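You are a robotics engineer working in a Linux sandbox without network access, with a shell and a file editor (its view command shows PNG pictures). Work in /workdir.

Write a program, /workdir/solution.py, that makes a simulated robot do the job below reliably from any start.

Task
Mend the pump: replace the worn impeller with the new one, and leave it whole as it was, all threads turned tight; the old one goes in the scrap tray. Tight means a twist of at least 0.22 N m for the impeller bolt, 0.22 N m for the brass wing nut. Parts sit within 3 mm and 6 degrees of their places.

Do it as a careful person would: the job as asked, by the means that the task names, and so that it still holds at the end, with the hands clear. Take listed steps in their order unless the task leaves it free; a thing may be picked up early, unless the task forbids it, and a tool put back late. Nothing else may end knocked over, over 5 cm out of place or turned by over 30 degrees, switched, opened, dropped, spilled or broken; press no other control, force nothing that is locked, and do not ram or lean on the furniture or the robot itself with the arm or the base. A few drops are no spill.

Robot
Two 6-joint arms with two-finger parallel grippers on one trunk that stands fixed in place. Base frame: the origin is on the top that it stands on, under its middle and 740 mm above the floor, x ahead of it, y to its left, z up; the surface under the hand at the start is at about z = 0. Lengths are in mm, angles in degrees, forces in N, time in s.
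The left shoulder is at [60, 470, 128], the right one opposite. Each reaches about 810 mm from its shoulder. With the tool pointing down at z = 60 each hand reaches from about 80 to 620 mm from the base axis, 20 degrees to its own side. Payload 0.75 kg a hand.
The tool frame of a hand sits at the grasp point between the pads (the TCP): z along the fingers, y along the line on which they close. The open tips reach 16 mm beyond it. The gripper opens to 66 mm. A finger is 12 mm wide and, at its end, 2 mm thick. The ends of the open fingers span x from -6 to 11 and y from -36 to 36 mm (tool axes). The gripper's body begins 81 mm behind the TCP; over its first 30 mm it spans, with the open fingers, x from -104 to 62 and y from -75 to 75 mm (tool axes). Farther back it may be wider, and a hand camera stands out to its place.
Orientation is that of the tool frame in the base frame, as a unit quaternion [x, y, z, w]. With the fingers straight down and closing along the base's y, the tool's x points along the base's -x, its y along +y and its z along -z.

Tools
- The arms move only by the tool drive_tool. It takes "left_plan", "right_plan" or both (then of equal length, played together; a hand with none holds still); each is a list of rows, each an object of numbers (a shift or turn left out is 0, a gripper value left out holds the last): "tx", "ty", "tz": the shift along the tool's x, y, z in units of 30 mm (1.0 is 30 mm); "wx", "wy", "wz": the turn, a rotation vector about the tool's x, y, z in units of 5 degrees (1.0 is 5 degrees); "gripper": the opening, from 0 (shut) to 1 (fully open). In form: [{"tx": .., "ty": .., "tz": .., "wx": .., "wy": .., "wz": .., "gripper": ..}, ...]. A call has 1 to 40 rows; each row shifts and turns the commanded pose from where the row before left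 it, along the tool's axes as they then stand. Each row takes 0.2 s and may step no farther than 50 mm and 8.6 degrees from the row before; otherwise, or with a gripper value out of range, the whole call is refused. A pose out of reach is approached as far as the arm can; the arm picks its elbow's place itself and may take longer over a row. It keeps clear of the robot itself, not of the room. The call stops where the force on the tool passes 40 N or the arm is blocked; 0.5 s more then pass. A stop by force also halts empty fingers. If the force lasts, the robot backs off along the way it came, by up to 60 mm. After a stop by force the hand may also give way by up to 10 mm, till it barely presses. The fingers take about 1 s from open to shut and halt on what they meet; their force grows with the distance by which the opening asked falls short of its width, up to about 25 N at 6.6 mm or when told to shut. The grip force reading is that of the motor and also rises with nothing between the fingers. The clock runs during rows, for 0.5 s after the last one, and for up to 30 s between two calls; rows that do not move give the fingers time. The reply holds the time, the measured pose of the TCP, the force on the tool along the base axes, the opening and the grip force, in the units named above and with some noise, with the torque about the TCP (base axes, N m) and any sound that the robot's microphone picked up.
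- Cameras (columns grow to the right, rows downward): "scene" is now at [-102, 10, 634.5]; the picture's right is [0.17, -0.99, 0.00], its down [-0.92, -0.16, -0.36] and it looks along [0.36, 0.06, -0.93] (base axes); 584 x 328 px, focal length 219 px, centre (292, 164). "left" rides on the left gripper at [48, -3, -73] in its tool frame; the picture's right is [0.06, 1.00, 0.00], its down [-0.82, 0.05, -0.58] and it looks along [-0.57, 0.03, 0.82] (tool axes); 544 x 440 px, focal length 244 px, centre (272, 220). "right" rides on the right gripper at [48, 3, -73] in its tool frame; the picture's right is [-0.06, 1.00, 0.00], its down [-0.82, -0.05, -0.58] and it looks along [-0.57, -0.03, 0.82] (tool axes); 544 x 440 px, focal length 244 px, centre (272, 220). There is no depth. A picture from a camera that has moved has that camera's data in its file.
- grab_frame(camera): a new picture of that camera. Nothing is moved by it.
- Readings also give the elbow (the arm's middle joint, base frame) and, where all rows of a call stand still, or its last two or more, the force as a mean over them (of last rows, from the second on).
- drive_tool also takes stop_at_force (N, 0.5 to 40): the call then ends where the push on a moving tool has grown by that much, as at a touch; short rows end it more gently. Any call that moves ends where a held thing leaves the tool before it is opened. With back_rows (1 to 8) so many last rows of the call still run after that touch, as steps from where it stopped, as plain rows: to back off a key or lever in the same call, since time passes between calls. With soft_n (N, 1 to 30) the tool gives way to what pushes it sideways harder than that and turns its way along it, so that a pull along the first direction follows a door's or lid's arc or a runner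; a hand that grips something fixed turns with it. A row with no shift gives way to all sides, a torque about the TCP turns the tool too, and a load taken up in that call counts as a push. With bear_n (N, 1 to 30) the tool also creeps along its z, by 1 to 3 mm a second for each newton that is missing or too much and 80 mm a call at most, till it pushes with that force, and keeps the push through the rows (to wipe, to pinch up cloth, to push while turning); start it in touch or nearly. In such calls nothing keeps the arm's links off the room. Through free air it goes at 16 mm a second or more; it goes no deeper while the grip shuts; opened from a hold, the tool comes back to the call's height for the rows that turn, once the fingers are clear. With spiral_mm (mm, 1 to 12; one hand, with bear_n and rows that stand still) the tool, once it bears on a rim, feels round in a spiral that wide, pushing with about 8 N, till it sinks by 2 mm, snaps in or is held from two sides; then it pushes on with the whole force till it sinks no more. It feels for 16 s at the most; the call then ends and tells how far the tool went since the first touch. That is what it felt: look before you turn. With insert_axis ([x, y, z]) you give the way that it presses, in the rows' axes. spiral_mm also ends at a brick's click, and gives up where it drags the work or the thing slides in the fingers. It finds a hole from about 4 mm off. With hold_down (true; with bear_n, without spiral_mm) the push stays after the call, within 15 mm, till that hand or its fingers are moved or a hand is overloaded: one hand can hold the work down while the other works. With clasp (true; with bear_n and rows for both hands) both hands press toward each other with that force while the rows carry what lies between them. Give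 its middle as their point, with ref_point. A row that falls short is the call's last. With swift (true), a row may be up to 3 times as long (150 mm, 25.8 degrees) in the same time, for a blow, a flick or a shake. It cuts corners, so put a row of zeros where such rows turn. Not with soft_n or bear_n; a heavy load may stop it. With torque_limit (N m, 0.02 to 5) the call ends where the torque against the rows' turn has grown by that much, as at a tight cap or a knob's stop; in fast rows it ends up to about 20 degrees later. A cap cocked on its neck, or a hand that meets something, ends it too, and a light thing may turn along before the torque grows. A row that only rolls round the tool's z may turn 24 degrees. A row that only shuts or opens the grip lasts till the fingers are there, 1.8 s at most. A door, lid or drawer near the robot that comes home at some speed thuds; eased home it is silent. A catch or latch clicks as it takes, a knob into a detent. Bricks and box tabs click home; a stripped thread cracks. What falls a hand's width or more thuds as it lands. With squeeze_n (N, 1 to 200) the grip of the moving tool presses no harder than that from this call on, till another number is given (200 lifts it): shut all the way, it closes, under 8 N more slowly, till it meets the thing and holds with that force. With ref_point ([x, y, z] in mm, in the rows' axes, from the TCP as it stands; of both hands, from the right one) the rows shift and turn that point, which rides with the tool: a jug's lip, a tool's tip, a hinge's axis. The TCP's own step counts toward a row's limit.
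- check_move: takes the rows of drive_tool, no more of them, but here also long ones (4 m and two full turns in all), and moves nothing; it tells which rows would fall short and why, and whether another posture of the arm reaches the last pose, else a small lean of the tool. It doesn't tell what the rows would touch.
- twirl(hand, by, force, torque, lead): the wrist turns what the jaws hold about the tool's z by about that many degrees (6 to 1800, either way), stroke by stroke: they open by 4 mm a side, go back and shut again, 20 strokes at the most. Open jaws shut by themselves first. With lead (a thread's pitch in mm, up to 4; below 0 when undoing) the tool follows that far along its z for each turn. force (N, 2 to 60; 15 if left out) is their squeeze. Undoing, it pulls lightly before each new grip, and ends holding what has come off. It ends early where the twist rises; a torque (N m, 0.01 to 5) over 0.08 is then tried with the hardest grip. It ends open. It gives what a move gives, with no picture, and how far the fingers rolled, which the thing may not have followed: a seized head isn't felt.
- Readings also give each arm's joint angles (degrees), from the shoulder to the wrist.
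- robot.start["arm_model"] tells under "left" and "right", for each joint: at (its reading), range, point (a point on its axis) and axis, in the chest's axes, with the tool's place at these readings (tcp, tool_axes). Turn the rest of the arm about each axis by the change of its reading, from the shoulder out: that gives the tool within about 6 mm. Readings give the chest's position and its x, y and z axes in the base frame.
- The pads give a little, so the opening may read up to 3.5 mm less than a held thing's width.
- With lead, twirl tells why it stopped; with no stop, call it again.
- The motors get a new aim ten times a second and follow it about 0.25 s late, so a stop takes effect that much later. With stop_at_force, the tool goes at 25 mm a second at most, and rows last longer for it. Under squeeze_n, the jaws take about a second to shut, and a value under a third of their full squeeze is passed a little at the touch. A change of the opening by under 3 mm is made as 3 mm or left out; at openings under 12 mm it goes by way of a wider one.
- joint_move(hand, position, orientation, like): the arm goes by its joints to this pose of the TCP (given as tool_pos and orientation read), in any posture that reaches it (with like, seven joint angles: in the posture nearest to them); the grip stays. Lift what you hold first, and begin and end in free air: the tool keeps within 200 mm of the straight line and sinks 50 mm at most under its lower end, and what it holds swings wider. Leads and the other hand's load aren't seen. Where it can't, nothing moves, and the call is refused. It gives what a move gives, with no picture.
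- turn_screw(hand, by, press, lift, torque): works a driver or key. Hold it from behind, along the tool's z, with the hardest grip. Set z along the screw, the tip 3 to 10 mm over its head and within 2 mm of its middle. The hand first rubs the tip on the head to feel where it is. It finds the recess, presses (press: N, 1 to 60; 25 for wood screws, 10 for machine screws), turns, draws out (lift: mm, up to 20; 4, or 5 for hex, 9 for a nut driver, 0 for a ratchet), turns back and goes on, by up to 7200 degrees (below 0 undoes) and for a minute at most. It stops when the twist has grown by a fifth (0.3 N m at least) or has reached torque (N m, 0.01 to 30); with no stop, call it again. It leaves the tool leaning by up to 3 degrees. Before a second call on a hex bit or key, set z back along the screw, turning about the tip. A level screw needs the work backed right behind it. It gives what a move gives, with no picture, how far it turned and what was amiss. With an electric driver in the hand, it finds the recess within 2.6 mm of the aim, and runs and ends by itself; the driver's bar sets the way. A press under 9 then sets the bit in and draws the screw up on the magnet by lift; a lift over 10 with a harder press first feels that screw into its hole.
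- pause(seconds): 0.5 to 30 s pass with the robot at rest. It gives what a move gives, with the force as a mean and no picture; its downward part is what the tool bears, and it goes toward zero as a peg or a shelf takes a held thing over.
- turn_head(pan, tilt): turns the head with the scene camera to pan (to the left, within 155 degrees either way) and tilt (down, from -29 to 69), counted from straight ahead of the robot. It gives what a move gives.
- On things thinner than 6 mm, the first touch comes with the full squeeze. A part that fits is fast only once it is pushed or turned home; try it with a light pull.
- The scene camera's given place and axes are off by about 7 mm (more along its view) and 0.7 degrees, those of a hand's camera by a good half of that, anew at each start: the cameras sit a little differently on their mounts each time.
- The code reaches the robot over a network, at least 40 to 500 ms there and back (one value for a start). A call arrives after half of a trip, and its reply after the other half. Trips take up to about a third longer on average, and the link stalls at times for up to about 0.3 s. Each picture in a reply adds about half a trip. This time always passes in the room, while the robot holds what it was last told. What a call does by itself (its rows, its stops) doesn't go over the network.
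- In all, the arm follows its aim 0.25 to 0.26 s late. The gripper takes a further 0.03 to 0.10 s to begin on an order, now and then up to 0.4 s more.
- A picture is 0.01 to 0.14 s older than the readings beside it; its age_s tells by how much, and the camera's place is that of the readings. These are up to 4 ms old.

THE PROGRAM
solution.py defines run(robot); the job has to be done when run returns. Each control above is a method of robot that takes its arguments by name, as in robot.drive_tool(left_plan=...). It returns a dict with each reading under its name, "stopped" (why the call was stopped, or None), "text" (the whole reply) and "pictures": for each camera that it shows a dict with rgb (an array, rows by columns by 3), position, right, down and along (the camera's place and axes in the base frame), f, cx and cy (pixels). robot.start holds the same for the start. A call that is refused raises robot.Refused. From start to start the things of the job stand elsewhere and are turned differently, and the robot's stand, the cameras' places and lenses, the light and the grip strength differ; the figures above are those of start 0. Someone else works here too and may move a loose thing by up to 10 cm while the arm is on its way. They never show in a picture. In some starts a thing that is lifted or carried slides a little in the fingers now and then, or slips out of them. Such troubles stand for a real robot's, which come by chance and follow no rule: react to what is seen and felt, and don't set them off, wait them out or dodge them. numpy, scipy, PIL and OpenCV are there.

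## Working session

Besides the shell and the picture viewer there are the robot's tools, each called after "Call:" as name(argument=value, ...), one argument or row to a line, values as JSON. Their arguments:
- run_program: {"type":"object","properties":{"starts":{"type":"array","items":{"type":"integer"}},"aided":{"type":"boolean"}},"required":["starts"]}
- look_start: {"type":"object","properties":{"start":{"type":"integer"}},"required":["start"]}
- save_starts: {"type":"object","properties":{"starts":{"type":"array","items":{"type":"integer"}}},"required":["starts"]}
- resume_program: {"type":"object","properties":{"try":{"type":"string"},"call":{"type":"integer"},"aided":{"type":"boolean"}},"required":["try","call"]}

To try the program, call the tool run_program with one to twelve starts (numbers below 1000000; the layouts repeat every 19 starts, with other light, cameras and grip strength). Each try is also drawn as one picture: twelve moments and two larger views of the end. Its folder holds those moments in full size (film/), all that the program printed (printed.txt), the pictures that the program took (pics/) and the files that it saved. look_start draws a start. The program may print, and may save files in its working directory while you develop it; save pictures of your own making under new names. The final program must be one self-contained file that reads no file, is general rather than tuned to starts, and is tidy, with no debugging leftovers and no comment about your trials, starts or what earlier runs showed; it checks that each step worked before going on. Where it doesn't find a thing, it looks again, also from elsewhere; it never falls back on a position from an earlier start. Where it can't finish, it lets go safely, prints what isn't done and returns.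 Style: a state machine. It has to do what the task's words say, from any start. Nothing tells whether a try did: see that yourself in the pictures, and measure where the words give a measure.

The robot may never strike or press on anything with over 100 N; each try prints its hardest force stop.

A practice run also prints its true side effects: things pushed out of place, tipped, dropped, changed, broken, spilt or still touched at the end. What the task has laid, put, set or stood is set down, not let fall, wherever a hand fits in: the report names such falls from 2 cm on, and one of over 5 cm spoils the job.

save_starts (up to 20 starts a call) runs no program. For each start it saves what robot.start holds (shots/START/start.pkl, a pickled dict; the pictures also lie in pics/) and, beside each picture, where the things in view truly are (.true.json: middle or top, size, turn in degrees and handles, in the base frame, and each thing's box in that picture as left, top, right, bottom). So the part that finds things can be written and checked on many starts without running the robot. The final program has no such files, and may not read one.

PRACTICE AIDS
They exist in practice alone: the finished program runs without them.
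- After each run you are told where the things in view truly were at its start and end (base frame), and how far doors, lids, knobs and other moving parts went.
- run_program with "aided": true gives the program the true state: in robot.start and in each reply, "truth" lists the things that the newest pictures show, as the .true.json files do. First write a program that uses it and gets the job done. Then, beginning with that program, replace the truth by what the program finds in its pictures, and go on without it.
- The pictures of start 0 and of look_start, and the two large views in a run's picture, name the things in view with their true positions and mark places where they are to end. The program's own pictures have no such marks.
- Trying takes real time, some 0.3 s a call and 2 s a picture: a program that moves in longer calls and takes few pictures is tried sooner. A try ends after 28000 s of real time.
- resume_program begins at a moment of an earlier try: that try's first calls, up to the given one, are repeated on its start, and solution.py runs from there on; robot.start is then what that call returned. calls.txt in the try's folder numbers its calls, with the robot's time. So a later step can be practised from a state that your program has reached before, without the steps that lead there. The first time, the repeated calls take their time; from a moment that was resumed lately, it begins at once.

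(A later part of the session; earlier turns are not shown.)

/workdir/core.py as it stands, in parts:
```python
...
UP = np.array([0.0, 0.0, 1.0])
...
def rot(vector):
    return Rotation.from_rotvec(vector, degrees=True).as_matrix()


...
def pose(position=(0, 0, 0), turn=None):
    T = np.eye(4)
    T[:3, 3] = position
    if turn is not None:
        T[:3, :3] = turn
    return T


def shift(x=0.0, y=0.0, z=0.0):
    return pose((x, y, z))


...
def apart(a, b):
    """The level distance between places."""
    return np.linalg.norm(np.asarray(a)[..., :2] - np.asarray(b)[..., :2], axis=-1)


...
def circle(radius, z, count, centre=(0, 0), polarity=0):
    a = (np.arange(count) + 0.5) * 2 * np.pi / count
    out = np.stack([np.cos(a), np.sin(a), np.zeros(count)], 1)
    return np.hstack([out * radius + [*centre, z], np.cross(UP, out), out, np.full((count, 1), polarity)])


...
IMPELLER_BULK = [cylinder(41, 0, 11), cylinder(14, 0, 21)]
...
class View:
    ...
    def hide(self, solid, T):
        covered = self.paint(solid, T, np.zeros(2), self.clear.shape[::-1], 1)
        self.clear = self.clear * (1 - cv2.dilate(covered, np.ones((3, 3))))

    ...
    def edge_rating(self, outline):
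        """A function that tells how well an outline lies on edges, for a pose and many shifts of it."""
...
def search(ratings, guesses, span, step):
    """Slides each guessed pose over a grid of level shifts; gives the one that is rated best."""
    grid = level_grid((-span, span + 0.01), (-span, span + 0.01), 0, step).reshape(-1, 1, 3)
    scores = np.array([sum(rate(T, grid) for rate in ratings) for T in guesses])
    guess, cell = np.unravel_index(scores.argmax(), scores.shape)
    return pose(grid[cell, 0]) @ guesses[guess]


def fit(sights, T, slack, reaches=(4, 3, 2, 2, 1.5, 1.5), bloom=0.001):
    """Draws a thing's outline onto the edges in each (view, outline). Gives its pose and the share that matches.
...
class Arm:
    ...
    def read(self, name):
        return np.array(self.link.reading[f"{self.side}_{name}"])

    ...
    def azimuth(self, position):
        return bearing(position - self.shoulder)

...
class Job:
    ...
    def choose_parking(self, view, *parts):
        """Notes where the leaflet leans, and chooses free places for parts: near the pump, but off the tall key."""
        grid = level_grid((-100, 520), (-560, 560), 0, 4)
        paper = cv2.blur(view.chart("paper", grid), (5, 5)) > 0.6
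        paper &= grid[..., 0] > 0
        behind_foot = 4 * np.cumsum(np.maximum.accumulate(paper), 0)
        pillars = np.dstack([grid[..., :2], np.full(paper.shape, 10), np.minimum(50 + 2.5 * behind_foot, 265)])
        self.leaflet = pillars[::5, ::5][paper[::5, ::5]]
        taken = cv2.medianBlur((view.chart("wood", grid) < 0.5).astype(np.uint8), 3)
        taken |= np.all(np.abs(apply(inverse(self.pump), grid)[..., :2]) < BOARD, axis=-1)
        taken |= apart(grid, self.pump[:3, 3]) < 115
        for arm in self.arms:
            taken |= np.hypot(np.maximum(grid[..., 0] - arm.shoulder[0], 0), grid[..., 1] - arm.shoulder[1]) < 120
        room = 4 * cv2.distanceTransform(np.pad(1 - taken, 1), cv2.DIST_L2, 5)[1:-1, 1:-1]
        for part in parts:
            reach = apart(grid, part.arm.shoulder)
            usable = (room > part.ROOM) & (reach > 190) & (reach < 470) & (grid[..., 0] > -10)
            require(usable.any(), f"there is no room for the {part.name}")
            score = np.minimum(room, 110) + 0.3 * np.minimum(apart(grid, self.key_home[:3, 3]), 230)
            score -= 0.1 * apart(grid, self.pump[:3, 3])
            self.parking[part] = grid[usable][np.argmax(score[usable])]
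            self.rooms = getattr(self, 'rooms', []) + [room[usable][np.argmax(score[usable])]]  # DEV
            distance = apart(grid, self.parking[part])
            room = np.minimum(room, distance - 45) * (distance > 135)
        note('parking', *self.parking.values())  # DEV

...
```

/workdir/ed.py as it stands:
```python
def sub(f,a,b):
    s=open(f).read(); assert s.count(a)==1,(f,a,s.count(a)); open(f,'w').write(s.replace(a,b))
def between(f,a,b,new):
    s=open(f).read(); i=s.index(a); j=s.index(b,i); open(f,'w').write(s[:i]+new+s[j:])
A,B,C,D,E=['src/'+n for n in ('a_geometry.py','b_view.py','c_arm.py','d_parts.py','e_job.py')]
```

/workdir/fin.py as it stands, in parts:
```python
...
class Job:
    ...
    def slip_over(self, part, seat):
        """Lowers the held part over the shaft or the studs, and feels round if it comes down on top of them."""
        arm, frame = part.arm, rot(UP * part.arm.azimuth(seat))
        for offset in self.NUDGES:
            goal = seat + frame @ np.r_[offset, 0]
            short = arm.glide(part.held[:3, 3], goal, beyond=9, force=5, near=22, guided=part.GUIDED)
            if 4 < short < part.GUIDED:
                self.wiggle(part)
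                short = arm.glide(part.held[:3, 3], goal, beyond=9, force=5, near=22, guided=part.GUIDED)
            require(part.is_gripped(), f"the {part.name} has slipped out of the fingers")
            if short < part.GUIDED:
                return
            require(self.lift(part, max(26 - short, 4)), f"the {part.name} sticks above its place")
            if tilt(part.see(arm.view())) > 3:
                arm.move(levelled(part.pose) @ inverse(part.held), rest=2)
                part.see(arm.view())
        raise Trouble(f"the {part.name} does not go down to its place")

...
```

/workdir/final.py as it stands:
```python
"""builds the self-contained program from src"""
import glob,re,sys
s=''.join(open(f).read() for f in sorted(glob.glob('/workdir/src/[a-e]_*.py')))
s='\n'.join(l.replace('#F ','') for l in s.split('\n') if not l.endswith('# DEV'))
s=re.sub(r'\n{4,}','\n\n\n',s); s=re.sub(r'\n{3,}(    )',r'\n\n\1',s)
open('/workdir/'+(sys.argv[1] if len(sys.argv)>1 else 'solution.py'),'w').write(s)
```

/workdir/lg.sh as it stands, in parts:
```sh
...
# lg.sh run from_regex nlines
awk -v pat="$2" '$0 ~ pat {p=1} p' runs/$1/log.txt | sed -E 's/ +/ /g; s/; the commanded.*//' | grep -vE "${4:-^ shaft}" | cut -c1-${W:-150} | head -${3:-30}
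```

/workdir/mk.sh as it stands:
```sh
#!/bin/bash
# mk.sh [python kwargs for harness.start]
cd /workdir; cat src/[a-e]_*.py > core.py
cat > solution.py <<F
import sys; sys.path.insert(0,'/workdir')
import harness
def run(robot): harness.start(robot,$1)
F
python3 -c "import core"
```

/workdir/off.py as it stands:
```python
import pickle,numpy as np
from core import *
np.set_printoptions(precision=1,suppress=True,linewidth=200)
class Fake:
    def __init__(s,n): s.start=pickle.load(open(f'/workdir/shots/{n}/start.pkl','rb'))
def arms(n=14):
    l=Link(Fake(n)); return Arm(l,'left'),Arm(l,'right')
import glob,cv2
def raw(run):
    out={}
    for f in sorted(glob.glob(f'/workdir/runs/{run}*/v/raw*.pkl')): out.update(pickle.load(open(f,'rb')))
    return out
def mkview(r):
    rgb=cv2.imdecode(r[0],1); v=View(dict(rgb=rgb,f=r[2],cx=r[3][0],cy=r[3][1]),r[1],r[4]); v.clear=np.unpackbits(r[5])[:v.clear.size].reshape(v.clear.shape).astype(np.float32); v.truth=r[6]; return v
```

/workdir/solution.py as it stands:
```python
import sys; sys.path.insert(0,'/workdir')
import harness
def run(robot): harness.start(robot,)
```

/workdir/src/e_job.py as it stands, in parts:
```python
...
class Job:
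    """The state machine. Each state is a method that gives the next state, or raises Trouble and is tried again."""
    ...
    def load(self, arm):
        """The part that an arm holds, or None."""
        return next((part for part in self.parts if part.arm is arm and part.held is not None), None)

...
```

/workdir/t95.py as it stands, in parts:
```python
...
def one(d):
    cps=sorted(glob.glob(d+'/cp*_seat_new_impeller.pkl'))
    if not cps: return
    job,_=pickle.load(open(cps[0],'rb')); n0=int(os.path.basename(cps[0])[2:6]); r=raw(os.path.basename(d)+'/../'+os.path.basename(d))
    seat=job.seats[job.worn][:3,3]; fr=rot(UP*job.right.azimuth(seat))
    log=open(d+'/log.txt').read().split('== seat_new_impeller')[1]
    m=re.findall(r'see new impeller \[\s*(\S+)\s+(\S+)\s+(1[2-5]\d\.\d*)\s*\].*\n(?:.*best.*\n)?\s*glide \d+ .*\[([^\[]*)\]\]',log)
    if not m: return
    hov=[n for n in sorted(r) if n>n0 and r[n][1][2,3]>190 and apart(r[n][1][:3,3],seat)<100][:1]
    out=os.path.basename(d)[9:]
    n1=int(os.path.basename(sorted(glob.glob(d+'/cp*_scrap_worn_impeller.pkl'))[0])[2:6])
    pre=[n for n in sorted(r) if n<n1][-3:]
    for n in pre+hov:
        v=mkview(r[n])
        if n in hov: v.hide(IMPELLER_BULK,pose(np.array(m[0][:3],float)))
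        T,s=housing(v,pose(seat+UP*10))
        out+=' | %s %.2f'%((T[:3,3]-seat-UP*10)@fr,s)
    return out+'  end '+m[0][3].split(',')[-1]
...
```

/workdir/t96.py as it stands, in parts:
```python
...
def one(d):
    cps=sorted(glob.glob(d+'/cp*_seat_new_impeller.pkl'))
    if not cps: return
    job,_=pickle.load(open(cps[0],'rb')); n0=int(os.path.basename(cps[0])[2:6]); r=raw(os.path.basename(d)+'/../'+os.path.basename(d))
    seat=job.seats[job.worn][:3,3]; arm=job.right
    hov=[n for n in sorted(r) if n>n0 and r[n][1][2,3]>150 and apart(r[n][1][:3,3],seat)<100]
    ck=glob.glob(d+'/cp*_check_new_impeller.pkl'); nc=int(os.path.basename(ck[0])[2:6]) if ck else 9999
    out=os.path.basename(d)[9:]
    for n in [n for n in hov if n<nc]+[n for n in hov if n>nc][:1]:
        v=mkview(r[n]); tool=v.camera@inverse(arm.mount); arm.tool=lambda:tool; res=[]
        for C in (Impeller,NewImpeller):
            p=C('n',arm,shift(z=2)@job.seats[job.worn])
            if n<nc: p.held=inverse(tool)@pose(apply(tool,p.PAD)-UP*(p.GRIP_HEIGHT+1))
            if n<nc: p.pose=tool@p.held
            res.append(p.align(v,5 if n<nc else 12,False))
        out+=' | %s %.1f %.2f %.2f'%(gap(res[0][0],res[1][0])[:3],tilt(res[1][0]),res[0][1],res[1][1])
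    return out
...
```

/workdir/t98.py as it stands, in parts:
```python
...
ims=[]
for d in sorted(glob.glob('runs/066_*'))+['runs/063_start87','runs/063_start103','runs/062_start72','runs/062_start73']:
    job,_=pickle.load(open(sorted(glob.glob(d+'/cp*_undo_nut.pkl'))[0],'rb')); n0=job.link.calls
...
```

View /workdir/v/a.png

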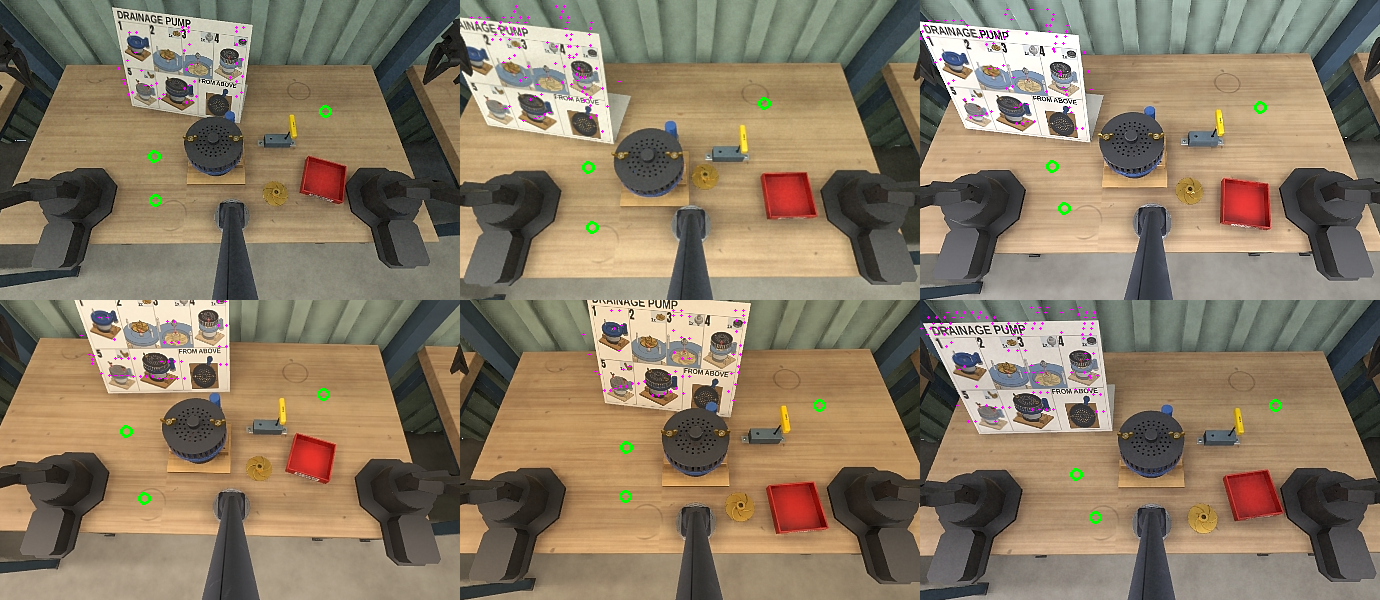

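```bash
cd /workdir && cat > e18.py <<'E'
from ed import *
sub(E,"(reach < 470) & (grid[..., 0] > -10)","(reach < 470) & (np.abs(grid[..., 0] - 175) < 185)")
E
python3 e18.py; ./mk.sh ""; OMP_NUM_THREADS=1 python3 t98.py | cut -c1-110 | sed -n '1,4p;8p;15,16p'; cat > st.py <<'E'
"""st.py NNN: margins per run"""
import sys,glob,re,numpy as np
for d in sorted(glob.glob(f'runs/{sys.argv[1]}_*')):
    L=open(d+'/log.txt').read(); st=re.findall(r'== (\w+) call',L); secs=re.split(r'== \w+ call',L)[1:]
    out=d.split('start')[1]+' n=%d'%len(st)
    mins={}
    for nm,sh in re.findall(r'see (?:left |right )?([\w ]+?) \[.*\] (\S+)\n',L):
        if float(sh)>1: mins[nm.split()[-1][:3] if 'imp' not in nm.split()[-1] else nm[:3]]=min(float(sh),mins.get(nm.split()[-1][:3] if 'imp' not in nm.split()[-1] else nm[:3],9))
    out+=' '+' '.join(f'{k}{v:.2f}' for k,v in mins.items())
    out+=' best%.0f'%min(map(float,re.findall(r'best (\S+)',L)))
    out+=' load%.0f'%max(map(float,re.findall(r'glide \d+ \S+ (\S+)',L)))
    for s,x in zip(st,secs):
        if s=='turn_bolt':
            tw=[float(t) for t in re.findall(r'swing \S+ \[.*?\] (\S+)',x)]
            if tw: out+=' K[%d %.2f %.2f]'%(len(tw),np.median(tw[-6:]),tw[-1])
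        if s=='tighten_nut':
            tw=[float(t) for t in re.findall(r'tight (\S+)',x)]; fr=[abs(float(t)) for t in re.findall(r'screw \d+ (\S+)',x)][:-1]
            if tw: out+=' N[%.2f %.2f]'%(np.median(fr) if fr else 0,-tw[-1])
        if s=='seat_new_impeller': out+=' I%d%s'%(x.count('glide')-2,'w'*('wiggle' in x))
    print(out)
E
python3 st.py 066
```

```text
203 ............hhhh [ 352. -292.] [[256, 344], [36, 252], [356, -348]] [113.  97. 134.]
208 ............hhhh [ 256. -344.] [[228, 268], [64, 240], [296, -412]] [110. 110. 126.]
212 .............hhh [ 308. -364.] [[212, 268], [52, 240], [292, -424]] [110. 110. 113.]
213 .............hhh [ 100. -144.] [[188, 272], [44, 228], [356, -400]] [112. 106. 110.]
217 ................ [ 272. -288.] [[-4, 264], [172, 308], [356, -312]] [ 88.  78. 143.]
72 .............hhL [ 272. -424.] [[240, 220], [80, 204], [356, -452]] [110. 110. 112.]
73 .............hhL [ 416. -172.] [[156, 220], [32, 152], [356, -444]] [110.  96. 120.]
203 n=31 str1.69 nut1.28 key1.20 bol1.25 wor1.82 tra1.41 new1.87 best-25 load23 K[16 0.22 0.24] K[12 0.11 0.16] I1 K[14 0.48 0.67] N[0.05 0.71] N[0.08 0.70]
208 n=29 str1.52 nut1.24 key1.19 bol1.25 wor1.02 tra1.41 new1.88 best-25 load22 K[18 0.27 0.21] I1 K[10 0.54 0.62] N[0.05 0.64] N[0.06 0.72]
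212 n=31 str1.66 nut1.23 key1.20 bol1.26 wor1.74 tra1.39 new1.78 best-117 load30 K[18 0.24 0.18] I1 K[10 0.48 0.59] N[0.08 0.64] N[0.08 0.63]
213 n=29 str1.61 nut1.27 key1.19 bol1.26 wor1.71 tra1.39 new1.51 best-25 load23 K[18 0.21 0.17] I1 K[11 0.51 0.63] N[0.06 0.69] N[0.05 0.63]
214 n=31 str1.63 nut1.27 key1.20 bol1.22 wor1.18 tra1.30 new1.45 best-25 load24 K[18 0.23 0.20] I1 K[18 0.10 0.14] K[9 0.42 0.62] N[0.06 0.69] N[0.07 0.87]
215 n=29 str1.68 nut1.24 key1.21 bol1.25 wor1.40 tra1.41 new1.64 best-25 load28 K[18 0.26 0.19] I5 K[11 0.51 0.65] N[0.07 0.81] N[0.08 0.62]
216 n=29 str1.44 nut1.23 key1.21 bol1.23 wor1.37 tra1.36 new1.60 best-25 load24 K[18 0.19 0.17] I7 K[11 0.48 0.64] N[0.07 0.78] N[0.05 0.65]
217 n=29 str1.74 nut1.29 key1.20 bol1.23 wor1.76 tra1.36 new1.66 best-68 load24 K[15 0.17 0.17] I1 K[6 0.45 0.62] N[0.08 0.66] N[0.07 0.63]
218 n=29 str1.76 nut1.26 key1.19 bol1.18 wor1.42 tra1.39 new1.79 best-25 load24 K[18 0.19 0.14] I1 K[12 0.52 0.69] N[0.05 0.67] N[0.05 0.73]
219 n=31 str1.73 nut1.22 key1.19 bol1.26 wor1.10 tra1.41 new1.89 best-25 load23 K[18 0.20 0.17] I-2 I-2 I1 K[11 0.54 0.65] N[0.07 0.65] N[0.05 0.79]
220 n=23 str1.57 nut1.21 key1.18 bol1.25 best-4 load22 K[18 0.23 0.20]
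221 n=29 str1.61 nut1.25 key1.20 bol1.21 wor1.65 tra1.38 new1.53 best-25 load23 K[18 0.18 0.16] I5 K[12 0.49 0.71] N[0.08 0.74] N[0.05 0.80]
```

```bash
cd /workdir && grep -n -A3 "def slip_over" src_063/e_job.py src_058/e_job.py | head; grep -n "NUDGES =" src_06*/e_job.py; cat > t99.py <<'E'
from off import *
import re,sys,os
HO=np.vstack([circle(82,0,120),circle(46,0,80)])
def housing(v,prior):
    T=search([v.edge_rating(HO)],[shift(z=z)@prior for z in range(-4,5,2)],4,0.8)
    return fit([(v,HO)],T,[5,5,5,.3,.3,.1])
def one(d):
    cps=sorted(glob.glob(d+'/cp*_seat_new_impeller.pkl'))
    if not cps: return
    job,_=pickle.load(open(cps[-1],'rb')); n0=int(os.path.basename(cps[-1])[2:6]); r=raw(os.path.basename(d)+'/../'+os.path.basename(d))
    seat=job.seats[job.worn][:3,3]; fr=rot(UP*job.right.azimuth(seat))
    log=open(d+'/log.txt').read().split('== seat_new_impeller')[-1]
    m=re.findall(r'see new impeller \[\s*(\S+)\s+(\S+)\s+(1[2-5]\d\.\d*)\s*\].*\n\s*glide \d+ \S+ \S+ (.*)\n',log)
    hov=[n for n in sorted(r) if n>n0 and r[n][1][2,3]>170 and apart(r[n][1][:3,3],seat)<100]
    out=os.path.basename(d)[9:]
    for n,mm,nd in zip(hov,m,Job.NUDGES):
        v=mkview(r[n]); v.hide(IMPELLER_BULK,pose(np.array(mm[:3],float))); T,s=housing(v,pose(seat+UP*10)); e=np.array(eval(mm[3]))
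        out+=' | h%s at%s z%.0f'%(((T[:3,3]-seat-UP*10)@fr),e[:2,0]+nd,e[2,-1])
    f=re.findall(r'== check_new.*\n\s*see new impeller \[(.*?)\]',log)
    return out+' fin%s'%((np.array(f[0].split(),float)-seat)@fr)
from multiprocessing import Pool
with Pool(2) as p:
    for o in p.map(one,sorted(glob.glob('runs/066_*'))): print(o)
E
OMP_NUM_THREADS=1 python3 t99.py; for s in 208 214 219; do grep -E "==|see worn" runs/066_start$s/log.txt | grep -B1 -A4 "== lift_worn" | awk '{printf "%s ", $NF}'; grep -A6 "== scrap" runs/066_start$s/log.txt | grep "see worn" | awk '{printf "%s ", $NF}'; echo; done
```

```text
src_063/e_job.py:230:    def slip_over(self, part, seat):
src_063/e_job.py-231-        """Lowers the held part over the shaft or the studs, and feels round if it comes down on top of them."""
src_063/e_job.py-232-        arm, frame = part.arm, rot(UP * part.arm.azimuth(seat))
src_063/e_job.py-233-        for offset in self.NUDGES:
src_063/e_job.py:11:    NUDGES = [(0.3, 0.3), (1.6, 1.0), (-1.2, 1.2), (-1.0, -1.2), (1.4, -1.2)]   # outward and sideways
src_064/e_job.py:11:    NUDGES = [(0.3, 0.3), (1.6, 1.0), (-1.2, 1.2), (-1.0, -1.2), (1.4, -1.2)]   # outward and sideways
203 | h[-0.8  0.5  0.4] at[0.4 0.2] z-0 fin[ 0.1  0.5 -1.2]
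208 | h[-0.8  0.2  0.4] at[0.6 0.6] z-1 fin[ 1.   1.  -1.5]
212 | h[-0.5  0.4  0.9] at[ 0.2 -0.1] z-0 fin[ 1.2  0.5 -0.8]
213 | h[-1.   0.6  0.9] at[-0.1  0.4] z0 fin[ 0.1  0.6 -1. ]
214 | h[-0.3 -1.4 -1. ] at[-0.2  1. ] z0 fin[ 0.4 -1.  -1.5]
215 | h[-1.4 -0.9  1. ] at[ 0.  -0.4] z16 | h[-1.3 -0.9  0.6] at[ 1.7 -0.3] z0 fin[ 0.1  0.2 -0.7]
216 | h[-1.2  0.4  0.9] at[0.3 0.5] z17 | h[-1.6 -0.5  0.8] at[4.4 1.3] z19 | h[-1.5 -0.   0.4] at[1.4 0.8] z17 | h[-1.2 -0.4  0.7] at[-0.9 -0.4] z0 fin[-0.   0.1 -0.7]
217 | h[-0.2  0.9  0.7] at[0.5 0.5] z-0 fin[ 1.3  0.8 -0.5]
218 | h[-1.4 -0.1  1.1] at[0.3 0.4] z-0 fin[-0.1 -0.2 -1. ]
219 | h[ 0.1 -0.5 -0.6] at[ 0.8 -0.1] z-2 fin[ 1.1 -0.5 -3.2]
None
221 | h[-1.  1.  1.] at[0.7 0.4] z17 | h[-0.9  0.7  0.7] at[1.8 1.1] z18 fin[-0.1  0.4 -0.6]
1.81 1028.1 2.11 1.94 1.02 1077.6 1.67 2.22 
1.77 967.5 1.62 1.62 1.18 1017.3 1.6 1.44 
1.94 943.7 2.25 2.19 1.1 986.5 1.97 2.14 
```

```bash
cd /workdir && cat > e19.py <<'E'
from ed import *
sub(E,"[(0.3, 0.3), (1.6, 1.0), (-1.2, 1.2), (-1.0, -1.2), (1.4, -1.2)]","[(-0.2, 0.2), (-1.3, 0.0), (-0.5, -1.2), (-0.5, 1.4), (1.1, 0.0)]")
sub(E,"max(26 - short, 4)","max(34 - short, 4)")
E
python3 e19.py; python3 final.py fin.py; ./mk.sh ""
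```

```text
(no output)
```

Call:
run_program(
  starts=[220,222,223,224,225,226,227,228,229,230,231,232],
)

```text
start 220: the program ran to its end; ended at 1987 s after 1445 calls; force stops 0; side effects: none; picture: runs/067_start220/film.png
truly, at the start (base frame, mm): new impeller middle [96.0, -108.0, 10.0], turned 118.0 degrees; pump strainer middle [190.0, 50.0, 134.0], turned -90.0 degrees; brass wing nut middle [190.0, 112.0, 154.0], turned -90.0 degrees; brass wing nut middle [190.0, -12.0, 154.0], turned -90.0 degrees; worn impeller middle [190.0, 50.0, 108.0], turned -90.0 degrees; scrap tray top [55.0, -256.0, 4.0], turned 81.0 degrees; yellow hex key middle [259.0, -186.0, 62.0], turned 0.0 degrees; leaflet middle [381.0, 390.0, 133.0], turned -98.0 degrees; scrap tray middle [55.0, -256.0, 15.0], turned -99.0 degrees
truly, at the end (base frame, mm): new impeller middle [190.0, 50.0, 108.0], turned 149.0 degrees; pump strainer middle [190.0, 50.0, 134.0], turned -90.0 degrees; brass wing nut middle [190.0, 112.0, 154.0], turned -144.0 degrees; brass wing nut middle [190.0, -12.0, 154.0], turned 110.0 degrees; worn impeller middle [54.0, -253.0, 14.0], turned -133.0 degrees; scrap tray top [55.0, -256.0, 4.0], turned 81.0 degrees; leaflet middle [381.0, 390.0, 133.0], turned -98.0 degrees; yellow hex key middle [262.0, -188.0, 62.0], turned 0.0 degrees; scrap tray middle [55.0, -256.0, 15.0], turned -99.0 degrees
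The pump is mended.

start 222: the program ran to its end; ended at 2175 s after 1454 calls; force stops 0; side effects: none; picture: runs/067_start222/film.png
truly, at the start (base frame, mm): new impeller middle [125.0, -81.0, 10.0], turned 170.0 degrees; pump strainer middle [190.0, 100.0, 134.0], turned -90.0 degrees; brass wing nut middle [190.0, 162.0, 154.0], turned -90.0 degrees; brass wing nut middle [190.0, 38.0, 154.0], turned -90.0 degrees; worn impeller middle [190.0, 100.0, 108.0], turned -90.0 degrees; scrap tray top [158.0, -238.0, 4.0], turned 73.0 degrees; yellow hex key middle [259.0, -136.0, 62.0], turned 0.0 degrees; leaflet middle [493.0, 228.0, 133.0], turned -88.0 degrees; scrap tray middle [158.0, -238.0, 15.0], turned -107.0 degrees
truly, at the end (base frame, mm): new impeller middle [190.0, 100.0, 108.0], turned -151.0 degrees; pump strainer middle [190.0, 100.0, 134.0], turned -89.0 degrees; brass wing nut middle [190.0, 162.0, 154.0], turned -143.0 degrees; brass wing nut middle [190.0, 38.0, 154.0], turned 96.0 degrees; worn impeller middle [155.0, -232.0, 14.0], turned -121.0 degrees; scrap tray top [158.0, -238.0, 4.0], turned 73.0 degrees; scrap tray middle [158.0, -238.0, 15.0], turned -107.0 degrees; yellow hex key middle [261.0, -132.0, 62.0], turned 2.0 degrees; leaflet middle [493.0, 228.0, 133.0], turned -88.0 degrees
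The pump is mended.

start 223: the program ran to its end; ended at 2040 s after 1407 calls; force stops 0; side effects: none; picture: runs/067_start223/film.png
truly, at the start (base frame, mm): new impeller middle [122.0, -127.0, 10.0], turned -100.0 degrees; pump strainer middle [190.0, 50.0, 134.0], turned -90.0 degrees; brass wing nut middle [190.0, 112.0, 154.0], turned -90.0 degrees; brass wing nut middle [190.0, -12.0, 154.0], turned -90.0 degrees; worn impeller middle [190.0, 50.0, 108.0], turned -90.0 degrees; scrap tray top [63.0, -282.0, 4.0], turned 75.0 degrees; yellow hex key middle [259.0, -186.0, 62.0], turned 0.0 degrees; leaflet middle [446.0, 203.0, 133.0], turned -88.0 degrees; scrap tray middle [63.0, -282.0, 15.0], turned -105.0 degrees
truly, at the end (base frame, mm): new impeller middle [190.0, 50.0, 108.0], turned -33.0 degrees; pump strainer middle [191.0, 49.0, 134.0], turned -90.0 degrees; brass wing nut middle [190.0, 112.0, 154.0], turned -139.0 degrees; brass wing nut middle [190.0, -12.0, 154.0], turned 108.0 degrees; worn impeller middle [67.0, -280.0, 14.0], turned 161.0 degrees; scrap tray top [63.0, -282.0, 4.0], turned 75.0 degrees; yellow hex key middle [263.0, -185.0, 62.0], turned -1.0 degrees; scrap tray middle [63.0, -282.0, 15.0], turned -105.0 degrees; leaflet middle [446.0, 203.0, 133.0], turned -88.0 degrees
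start_nut: the left wing nut is not where it was expected
start_nut: stopped in row 1 (right hand): the held thing left the tool; the commanded pose is now the measured one
The pump is mended.

start 224: the program ran to its end; ended at 1758 s after 1333 calls; force stops 0; side effects: none; picture: runs/067_start224/film.png
truly, at the start (base frame, mm): new impeller middle [48.0, -120.0, 10.0], turned -85.0 degrees; pump strainer middle [190.0, 0.0, 134.0], turned -90.0 degrees; brass wing nut middle [190.0, 62.0, 154.0], turned -90.0 degrees; brass wing nut middle [190.0, -62.0, 154.0], turned -90.0 degrees; worn impeller middle [190.0, 0.0, 108.0], turned -90.0 degrees; scrap tray top [44.0, -265.0, 4.0], turned 95.0 degrees; yellow hex key middle [259.0, -236.0, 62.0], turned 0.0 degrees; scrap tray middle [44.0, -265.0, 15.0], turned -85.0 degrees
truly, at the end (base frame, mm): new impeller middle [190.0, 0.0, 108.0], turned -91.0 degrees; pump strainer middle [190.0, 0.0, 134.0], turned -90.0 degrees; brass wing nut middle [190.0, 62.0, 154.0], turned -149.0 degrees; brass wing nut middle [190.0, -62.0, 154.0], turned -40.0 degrees; worn impeller middle [48.0, -262.0, 14.0], turned -60.0 degrees; scrap tray top [44.0, -265.0, 4.0], turned 95.0 degrees; yellow hex key middle [262.0, -236.0, 62.0], turned -4.0 degrees; scrap tray middle [44.0, -265.0, 15.0], turned -85.0 degrees
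The pump is mended.

start 225: the program ran to its end; ended at 1806 s after 1360 calls; force stops 0; side effects: none; picture: runs/067_start225/film.png
truly, at the start (base frame, mm): new impeller middle [19.0, -138.0, 10.0], turned -83.0 degrees; pump strainer middle [190.0, 0.0, 134.0], turned -90.0 degrees; brass wing nut middle [190.0, 62.0, 154.0], turned -90.0 degrees; brass wing nut middle [190.0, -62.0, 154.0], turned -90.0 degrees; worn impeller middle [190.0, 0.0, 108.0], turned -90.0 degrees; scrap tray top [80.0, -278.0, 4.0], turned 98.0 degrees; yellow hex key middle [259.0, -236.0, 62.0], turned 0.0 degrees; leaflet middle [387.0, 335.0, 133.0], turned -89.0 degrees; scrap tray middle [80.0, -278.0, 15.0], turned -82.0 degrees
truly, at the end (base frame, mm): new impeller middle [190.0, 0.0, 108.0], turned -90.0 degrees; pump strainer middle [191.0, 0.0, 134.0], turned -90.0 degrees; brass wing nut middle [190.0, 62.0, 154.0], turned 29.0 degrees; brass wing nut middle [190.0, -62.0, 154.0], turned 107.0 degrees; worn impeller middle [79.0, -272.0, 14.0], turned -149.0 degrees; scrap tray top [80.0, -277.0, 4.0], turned 98.0 degrees; yellow hex key middle [263.0, -235.0, 62.0], turned 3.0 degrees; leaflet middle [387.0, 335.0, 133.0], turned -89.0 degrees; scrap tray middle [80.0, -277.0, 15.0], turned -82.0 degrees
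seat_new_impeller: the new impeller is not where it was expected
start_nut: a place is out of the left arm's reach
The pump is mended.

start 226: the program ran to its end; ended at 1971 s after 1523 calls; force stops 0; side effects: none; picture: runs/067_start226/film.png
truly, at the start (base frame, mm): new impeller middle [113.0, -120.0, 10.0], turned 138.0 degrees; pump strainer middle [190.0, 50.0, 134.0], turned -90.0 degrees; brass wing nut middle [190.0, 112.0, 154.0], turned -90.0 degrees; brass wing nut middle [190.0, -12.0, 154.0], turned -90.0 degrees; worn impeller middle [190.0, 50.0, 108.0], turned -90.0 degrees; scrap tray top [171.0, -314.0, 4.0], turned 59.0 degrees; yellow hex key middle [259.0, -186.0, 62.0], turned 0.0 degrees; scrap tray middle [171.0, -314.0, 15.0], turned -121.0 degrees; leaflet middle [483.0, 307.0, 133.0], turned -86.0 degrees
truly, at the end (base frame, mm): new impeller middle [190.0, 50.0, 108.0], turned 151.0 degrees; pump strainer middle [190.0, 51.0, 134.0], turned -90.0 degrees; brass wing nut middle [190.0, 112.0, 154.0], turned 92.0 degrees; brass wing nut middle [190.0, -12.0, 154.0], turned 107.0 degrees; worn impeller middle [170.0, -319.0, 14.0], turned 137.0 degrees; scrap tray top [171.0, -314.0, 4.0], turned 59.0 degrees; yellow hex key middle [261.0, -188.0, 62.0], turned -1.0 degrees; scrap tray middle [171.0, -314.0, 15.0], turned -121.0 degrees; leaflet middle [483.0, 307.0, 133.0], turned -86.0 degrees
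seat_strainer: the strainer does not go down to its place
The pump is mended.

start 227: the program ran to its end; ended at 1815 s after 1369 calls; force stops 0; side effects: none; picture: runs/067_start227/film.png
truly, at the start (base frame, mm): new impeller middle [45.0, -115.0, 10.0], turned 78.0 degrees; pump strainer middle [190.0, 50.0, 134.0], turned -90.0 degrees; brass wing nut middle [190.0, 112.0, 154.0], turned -90.0 degrees; brass wing nut middle [190.0, -12.0, 154.0], turned -90.0 degrees; worn impeller middle [190.0, 50.0, 108.0], turned -90.0 degrees; scrap tray top [71.0, -260.0, 4.0], turned 83.0 degrees; yellow hex key middle [259.0, -186.0, 62.0], turned 0.0 degrees; leaflet middle [425.0, 265.0, 133.0], turned -92.0 degrees; scrap tray middle [71.0, -260.0, 15.0], turned -97.0 degrees
truly, at the end (base frame, mm): new impeller middle [190.0, 50.0, 108.0], turned 89.0 degrees; pump strainer middle [190.0, 50.0, 134.0], turned -90.0 degrees; brass wing nut middle [190.0, 112.0, 154.0], turned -141.0 degrees; brass wing nut middle [190.0, -12.0, 154.0], turned 111.0 degrees; worn impeller middle [66.0, -256.0, 14.0], turned -135.0 degrees; scrap tray top [70.0, -258.0, 4.0], turned 83.0 degrees; yellow hex key middle [260.0, -184.0, 62.0], turned 4.0 degrees; leaflet middle [425.0, 265.0, 133.0], turned -92.0 degrees; scrap tray middle [70.0, -258.0, 15.0], turned -97.0 degrees
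The pump is mended.

start 228: the program ran to its end; ended at 1932 s after 1522 calls; force stops 0; side effects: none; picture: runs/067_start228/film.png
truly, at the start (base frame, mm): new impeller middle [126.0, -70.0, 10.0], turned 87.0 degrees; pump strainer middle [140.0, 100.0, 134.0], turned -90.0 degrees; brass wing nut middle [140.0, 162.0, 154.0], turned -90.0 degrees; brass wing nut middle [140.0, 38.0, 154.0], turned -90.0 degrees; worn impeller middle [140.0, 100.0, 108.0], turned -90.0 degrees; scrap tray top [17.0, -212.0, 4.0], turned 100.0 degrees; leaflet middle [456.0, 378.0, 133.0], turned -90.0 degrees; yellow hex key middle [209.0, -136.0, 62.0], turned 0.0 degrees
truly, at the end (base frame, mm): new impeller middle [140.0, 100.0, 108.0], turned 151.0 degrees; pump strainer middle [141.0, 99.0, 134.0], turned -90.0 degrees; brass wing nut middle [140.0, 162.0, 154.0], turned -134.0 degrees; brass wing nut middle [140.0, 38.0, 154.0], turned 105.0 degrees; worn impeller middle [18.0, -207.0, 14.0], turned -91.0 degrees; scrap tray top [17.0, -211.0, 4.0], turned 100.0 degrees; leaflet middle [456.0, 378.0, 133.0], turned -90.0 degrees; yellow hex key middle [211.0, -138.0, 62.0], turned 0.0 degrees
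turn_bolt: the key has missed the socket
The pump is mended.

start 229: the program ran to its end; ended at 2377 s after 1455 calls; force stops 0; side effects: none; picture: runs/067_start229/film.png
truly, at the start (base frame, mm): new impeller middle [122.0, -53.0, 10.0], turned -160.0 degrees; pump strainer middle [140.0, 100.0, 134.0], turned -90.0 degrees; brass wing nut middle [140.0, 162.0, 154.0], turned -90.0 degrees; brass wing nut middle [140.0, 38.0, 154.0], turned -90.0 degrees; worn impeller middle [140.0, 100.0, 108.0], turned -90.0 degrees; scrap tray top [31.0, -227.0, 4.0], turned 98.0 degrees; leaflet middle [440.0, 361.0, 133.0], turned -86.0 degrees; yellow hex key middle [209.0, -136.0, 62.0], turned 0.0 degrees
truly, at the end (base frame, mm): new impeller middle [140.0, 100.0, 108.0], turned -151.0 degrees; pump strainer middle [141.0, 99.0, 134.0], turned -90.0 degrees; brass wing nut middle [140.0, 162.0, 154.0], turned -149.0 degrees; brass wing nut middle [140.0, 38.0, 154.0], turned 121.0 degrees; worn impeller middle [31.0, -221.0, 14.0], turned -91.0 degrees; scrap tray top [31.0, -226.0, 4.0], turned 98.0 degrees; leaflet middle [440.0, 361.0, 133.0], turned -86.0 degrees; yellow hex key middle [209.0, -138.0, 62.0], turned 0.0 degrees; scrap tray middle [31.0, -226.0, 15.0], turned -82.0 degrees
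The pump is mended.

start 230: the program ran to its end; ended at 1908 s after 1380 calls; force stops 0; side effects: none; picture: runs/067_start230/film.png
truly, at the start (base frame, mm): new impeller middle [185.0, -94.0, 10.0], turned 157.0 degrees; pump strainer middle [190.0, 50.0, 134.0], turned -90.0 degrees; brass wing nut middle [190.0, 112.0, 154.0], turned -90.0 degrees; brass wing nut middle [190.0, -12.0, 154.0], turned -90.0 degrees; worn impeller middle [190.0, 50.0, 108.0], turned -90.0 degrees; scrap tray top [123.0, -233.0, 4.0], turned 93.0 degrees; yellow hex key middle [259.0, -186.0, 62.0], turned 0.0 degrees; scrap tray middle [123.0, -233.0, 15.0], turned -87.0 degrees; leaflet middle [480.0, 330.0, 133.0], turned -99.0 degrees
truly, at the end (base frame, mm): new impeller middle [190.0, 50.0, 108.0], turned -148.0 degrees; pump strainer middle [190.0, 50.0, 134.0], turned -89.0 degrees; brass wing nut middle [190.0, 112.0, 154.0], turned -144.0 degrees; brass wing nut middle [190.0, -12.0, 154.0], turned 95.0 degrees; worn impeller middle [125.0, -224.0, 14.0], turned -106.0 degrees; scrap tray top [123.0, -233.0, 4.0], turned 93.0 degrees; yellow hex key middle [261.0, -188.0, 62.0], turned 0.0 degrees; leaflet middle [480.0, 330.0, 133.0], turned -99.0 degrees; scrap tray middle [123.0, -233.0, 15.0], turned -87.0 degrees
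return_key: the key has come down beside its hole
The pump is mended.

start 231: the program ran to its end; ended at 1688 s after 1326 calls; force stops 0; side effects: none; picture: runs/067_start231/film.png
truly, at the start (base frame, mm): new impeller middle [77.0, -139.0, 10.0], turned -162.0 degrees; pump strainer middle [190.0, 50.0, 134.0], turned -90.0 degrees; brass wing nut middle [190.0, 112.0, 154.0], turned -90.0 degrees; brass wing nut middle [190.0, -12.0, 154.0], turned -90.0 degrees; worn impeller middle [190.0, 50.0, 108.0], turned -90.0 degrees; scrap tray top [119.0, -295.0, 4.0], turned 72.0 degrees; yellow hex key middle [259.0, -186.0, 62.0], turned 0.0 degrees; leaflet middle [477.0, 157.0, 133.0], turned -101.0 degrees; scrap tray middle [119.0, -295.0, 15.0], turned -108.0 degrees
truly, at the end (base frame, mm): new impeller middle [190.0, 50.0, 108.0], turned -149.0 degrees; pump strainer middle [191.0, 50.0, 134.0], turned -90.0 degrees; brass wing nut middle [190.0, 112.0, 154.0], turned -149.0 degrees; brass wing nut middle [190.0, -12.0, 154.0], turned 108.0 degrees; worn impeller middle [113.0, -303.0, 14.0], turned 1.0 degrees; scrap tray top [119.0, -295.0, 4.0], turned 72.0 degrees; yellow hex key middle [259.0, -188.0, 62.0], turned 2.0 degrees; scrap tray middle [119.0, -295.0, 15.0], turned -108.0 degrees
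The pump is mended.

start 232: the program ran to its end; ended at 1936 s after 1467 calls; force stops 0; side effects: none; picture: runs/067_start232/film.png
truly, at the start (base frame, mm): new impeller middle [-2.0, -249.0, 10.0], turned 113.0 degrees; pump strainer middle [190.0, 50.0, 134.0], turned -90.0 degrees; brass wing nut middle [190.0, 112.0, 154.0], turned -90.0 degrees; brass wing nut middle [190.0, -12.0, 154.0], turned -90.0 degrees; worn impeller middle [190.0, 50.0, 108.0], turned -90.0 degrees; scrap tray top [175.0, -297.0, 4.0], turned 122.0 degrees; yellow hex key middle [259.0, -186.0, 62.0], turned 0.0 degrees; leaflet middle [445.0, 312.0, 133.0], turned -105.0 degrees; scrap tray middle [175.0, -297.0, 15.0], turned -58.0 degrees
truly, at the end (base frame, mm): new impeller middle [190.0, 50.0, 108.0], turned 90.0 degrees; pump strainer middle [189.0, 50.0, 134.0], turned -90.0 degrees; brass wing nut middle [190.0, 112.0, 154.0], turned -142.0 degrees; brass wing nut middle [-22.0, -108.0, 8.0], turned -46.0 degrees; worn impeller middle [182.0, -294.0, 14.0], turned -166.0 degrees; scrap tray top [176.0, -296.0, 4.0], turned 122.0 degrees; yellow hex key middle [261.0, -186.0, 62.0], turned -2.0 degrees; leaflet middle [445.0, 312.0, 133.0], turned -105.0 degrees; scrap tray middle [176.0, -296.0, 15.0], turned -58.0 degrees
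seat_new_impeller: stopped in row 1 (right hand): the held thing left the tool; the commanded pose is now the measured one
start_nut: the right wing nut has missed its thread
start_nut: the right wing nut stops 9 mm above its place
start_nut: the right wing nut stops 10 mm above its place
start_nut: stopped in row 21 (right hand): the held thing left the tool; the commanded pose is now the measured one
start_nut: the right wing nut is nowhere to be seen
start_nut: the right wing nut is nowhere to be seen
start_nut: the right wing nut is nowhere to be seen
Not done: tighten the right wing nut
```

```bash
cd /workdir; python3 st.py 067; echo; awk '/== start_nut/{n++} n>=2' runs/067_start232/log.txt | sed -E 's/ +/ /g; s/; the commanded.*//' | grep -v "^ best" | cut -c1-175 | head -56
```

```text
220 n=31 str1.65 nut1.21 key1.18 bol1.22 wor1.39 tra1.39 new1.71 best-25 load22 K[18 0.23 0.21] I3 K[18 0.30 0.51] K[5 0.46 0.61] N[0.07 0.63] N[0.07 0.73]
222 n=31 str1.34 nut1.24 key1.20 bol1.22 wor1.61 tra1.39 new1.43 best-25 load20 K[16 0.26 0.22] K[12 0.12 0.17] I1 K[14 0.45 0.66] N[0.03 0.61] N[0.06 0.65]
223 n=31 str1.61 nut1.09 key1.20 bol1.23 wor1.57 tra1.40 new1.77 best-25 load20 K[18 0.26 0.16] I1 K[10 0.47 0.62] N[0.05 0.66] N[0.07 0.62]
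224 n=29 str1.28 nut1.25 key1.21 bol1.20 wor1.24 tra1.35 new1.41 best-25 load24 K[18 0.22 0.17] I1 K[12 0.52 0.63] N[0.07 0.68] N[0.02 0.68]
225 n=31 str1.46 nut1.07 key1.20 bol1.25 wor1.84 tra1.32 new1.71 best-25 load22 K[18 0.21 0.18] I-2 I1 K[18 0.50 0.73] N[0.06 0.72] N[0.05 0.77]
226 n=30 str1.82 nut1.23 key1.17 bol1.21 wor1.86 tra1.41 new1.77 best-25 load19 K[18 0.17 0.16] I1 K[6 0.48 0.66] N[0.05 0.68] N[0.06 0.74]
227 n=29 str1.44 nut1.22 key1.21 bol1.24 wor1.69 tra1.40 new1.29 best-25 load20 K[18 0.28 0.22] I1 K[9 0.52 0.61] N[0.06 0.64] N[0.04 0.67]
228 n=32 str1.67 nut1.28 key1.20 bol1.24 wor1.80 tra1.38 new1.57 best-27 load19 K[15 0.21 0.14] I1 K[16 0.14 0.40] K[5 0.47 0.68] N[0.08 0.59] N[0.06 0.64]
229 n=31 str1.69 nut1.27 key1.20 bol1.22 wor1.61 tra1.23 new1.35 best-52 load23 K[16 0.20 0.18] I1 K[16 0.05 0.13] K[8 0.52 0.73] N[0.07 0.65] N[0.04 0.64]
230 n=30 str1.58 nut1.28 key1.20 bol1.24 wor1.82 tra1.33 new1.81 best-46 load21 K[18 0.21 0.21] I1 K[12 0.46 0.59] N[0.07 0.81] N[0.07 0.72]
231 n=29 str1.62 nut1.21 key1.18 bol1.23 wor1.63 tra1.39 new1.80 best-25 load20 K[18 0.29 0.23] I1 K[10 0.48 0.63] N[0.06 0.64] N[0.07 0.61]
232 n=36 str1.62 nut1.18 key1.20 bol1.23 wor1.44 tra1.40 new1.48 best-25 load23 K[18 0.19 0.18] I-1 I3 K[9 0.51 0.64] N[0.06 0.59]

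== start_nut call 1283 t 1654.9
 see right wing nut [ 84.13 -134.72 0.74] -120 0.0 d [ 0.01 -0.05 -0.25] 1.37
 see right wing nut [ 84.39 -134.51 1.08] -120 0.0 d [0.26 0.21 0.33] 1.36
 glide 11 4.9 4.1 [[-0.5, -1.0, -0.5, -0.0, -0.0], [-0.5, -0.5, -0.6, -0.5, -0.6], [4.7, 3.1, 2.0, 1.0, 0.2]]
 see right wing nut [ 85. -135.2 1.8] -120 0.0 d [ 0.6 -0.68 0.72] 1.35
 glide 11 7.85 8.4 [[-0.8, 0.2, -0.3, 0.4, -0.2], [0.6, -0.6, -0.5, -0.5, -0.5], [-8.7, -7.2, -4.4, -1.6, 1.5]]
 see strainer [188.85 48.85 143.78] 90 0.9 d [ 0.01 -1.14 1.7 ] 2.34
 see right wing nut [178.76 -5.12 186.82] -46 1.3 d [ 0.14 0.14 -0.24] 1.33
 stud [ 1.06 -0.9 -0. ] 0.88 0.18
 glide 23 3.8 7.6 [[-0.4, -0.3, -0.2, 0.4, 1.0], [0.4, -0.1, -0.3, -0.3, -0.3], [-0.0, 0.1, 0.1, 0.3, -0.2]]
 glide 5 6.55 6.3 [[0.0, -1.2, -1.2, -0.5, 0.3], [0.0, -0.1, 0.2, 0.2, 0.2], [-12.0, -10.3, -7.6, -2.9, 0.7]]
TROUBLE Trouble('the right wing nut has missed its thread')
== start_nut call 1340 t 1712.5
 glide 10 6.9 8.2 [[-0.5, -0.1, -0.6, -0.7, -0.2], [0.4, 0.3, 0.4, 0.1, -0.1], [-15.3, -10.5, -7.4, -5.0, 1.1]]
 see strainer [188.67 48.76 143.89] 90 1.1 d [-0.17 -1.23 1.81] 2.41
 see right wing nut [177.56 3.44 206.25] -57 7.7 d [-0.38 -0.11 10.26] 1.19
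 stud [ 1.01 -0.65 -0. ] 0.85 0.22
 glide 8 4.2 7.3 [[-0.9, -0.2, -0.6, -0.2, 0.0], [0.2, 0.1, -0.2, -0.3, 0.1], [10.9, 10.8, 9.5, 9.5, 9.4]]
TROUBLE Trouble('the right wing nut stops 9 mm above its place')
== start_nut call 1361 t 1739.4
 glide 11 6.6 7.1 [[-0.2, -0.2, -0.5, -0.5, -0.2], [0.3, 0.4, 0.1, 0.3, 0.2], [-13.7, -10.1, -6.6, -3.6, -0.0]]
 see strainer [188.83 48.65 143.95] 90 1.1 d [-0.01 -1.34 1.87] 2.33
 see right wing nut [179.46 -6.08 198.34] -58 13.8 d [-0.24 0.05 0.15] 1.18
 stud [ 0.96 -0.85 -0. ] 0.97 0.2
 glide 13 4.05 8.4 [[0.1, 0.1, -0.4, -0.5, -0.6], [-0.7, -0.3, 0.2, 0.3, 0.5], [9.6, 9.6, 9.5, 9.6, 9.5]]
TROUBLE Trouble('the right wing nut stops 10 mm above its place')
== start_nut call 1388 t 1774.0
 glide 11 6.85 6.9 [[-0.1, -0.4, -0.6, -0.0, 0.0], [0.0, -0.1, 1.0, 0.8, 0.7], [-14.1, -10.6, -7.8, -3.4, 0.4]]
 SOUND heard: thud
 STOP stopped in row 21 (right hand): the held thing left the tool
TROUBLE Trouble('stopped in row 21 (right hand): the held thing left the tool
== start_nut call 1400 t 1789.1
 spot right wing nut [ 257.22 -597.27 12. ] 0.0
 spot right wing nut [ 215.05 -597.2 12. ] 0.01
 spot right wing nut [ 221.12 -374.47 12. ] 0.0
 spot right wing nut [ 147.72 -293.4 12. ] 0.0
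 spot right wing nut [ 221.12 -374.47 12. ] 0.0
 spot right wing nut [ 156.84 -295.47 12. ] 0.0
TROUBLE Trouble('the right wing nut is nowhere to be seen')
== start_nut call 1416 t 1823.7
 spot right wing nut [ 275.5 -597.21 12. ] 0.01
 spot right wing nut [ 182.24 -298.86 12. ] 0.0
 spot right wing nut [ 221.12 -374.47 12. ] 0.0
 spot right wing nut [ 164.94 -300.52 12. ] 0.0
 spot right wing nut [ 221.12 -374.47 12. ] 0.0
 spot right wing nut [ 221.12 -374.47 12. ] 0.0
TROUBLE Trouble('the right wing nut is nowhere to be seen')
== start_nut call 1434 t 1866.2
 spot right wing nut [ 260.11 -597.11 12. ] 0.01
 spot right wing nut [ 250.43 -598.84 12. ] 0.01
 spot right wing nut [ 221.12 -374.47 12. ] 0.0
 spot right wing nut [ 162.09 -294.03 12. ] 0.0
 spot right wing nut [ 221.12 -374.47 12. ] 0.0
 spot right wing nut [ 176.16 -298.66 12. ] 0.0
TROUBLE Trouble('the right wing nut is nowhere to be seen')
== start_nut call 1452 t 1908.7
```

```bash
cd /workdir && echo 224; awk '/== start_nut/{n++} n>=2' runs/067_start224/log.txt | sed -E 's/ +/ /g' | grep -E "screw|tight |stud|==" | cut -c1-70 | tail -22 | paste - - ; echo 226; awk '/== start_nut/{n++} n==1' runs/067_start226/log.txt | sed -E 's/ +/ /g' | grep -E "screw|tight |stud|==" | cut -c1-70 | tail -22 | paste - -
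```

```text
224
 screw 12 0.01 14.8 [-3. 2.65 15.86] 	 screw 11 0.01 15.1 [-2.22 2.08 16.41] 
 screw 10 -0.1 15.1 [-2.23 2.04 16.88] 	 screw 9 -0.03 15.1 [-1.73 1.78 17. ] 
 screw 8 -0.0 14.8 [-2.3 2.18 17.38] 	 screw 7 -0.02 14.8 [-1.72 2. 17.46] 
 screw 6 0.02 14.8 [-2.19 2.3 18.03] 	 screw 5 0.01 14.8 [-2.39 2.35 18.33] 
 screw 4 -0.01 14.8 [-2.28 2.39 18.52] 	 screw 3 -0.03 14.8 [-2.49 2.65 19. ] 
 screw 2 -0.04 14.8 [-2.01 2.09 19.64] 	 screw 1 0.03 14.8 [-2.2 2.12 20.38] 
 tight -0.27 14.8 178.85 	 tight -0.27 14.8 177.27 
 tight -0.4 14.8 174.69 	 tight -0.44 14.8 172.18 
 tight -0.5 14.8 169.2 	 tight -0.49 15.1 166.45 
 tight -0.58 15.1 163.77 	 tight -0.63 15.1 160.83 
 tight -0.68 15.5 158.06 	 screw 0 -0.68 15.5 [-1.03 0.78 17.09] 
226
 screw 11 -0.09 14.8 [ 2.95 2.47 17.37] 	 screw 10 -0.05 14.8 [ 2.88 2.57 17.56] 
 screw 9 -0.05 14.8 [ 3.14 2.49 17.69] 	 screw 8 -0.05 14.8 [ 3.49 3.06 13.72] 
 screw 7 -0.03 14.8 [ 3.24 2.4 18.24] 	 screw 6 -0.05 14.8 [ 3.47 2.78 18.66] 
 screw 5 -0.1 14.8 [ 3.07 2.35 19.23] 	 screw 4 -0.05 14.8 [ 3.08 2.28 16.74] 
 screw 3 -0.11 14.8 [ 2.31 1.94 16.98] 	 screw 2 -0.1 14.8 [ 2.39 1.78 17.19] 
 tight -0.21 14.8 36.21 	 tight -0.2 14.5 34.62 
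 tight -0.3 14.5 31.85 	 tight -0.35 14.8 28.86 
 tight -0.35 14.8 26.02 	 tight -0.43 15.0 23.45 
 tight -0.5 15.2 20.57 	 tight -0.51 15.2 17.78 
 tight -0.57 15.5 15.23 	 tight -0.67 15.5 12.36 
 tight -0.68 15.8 9.43 	 screw 1 -0.68 15.8 [ 0.9 0.74 17.49] 
```

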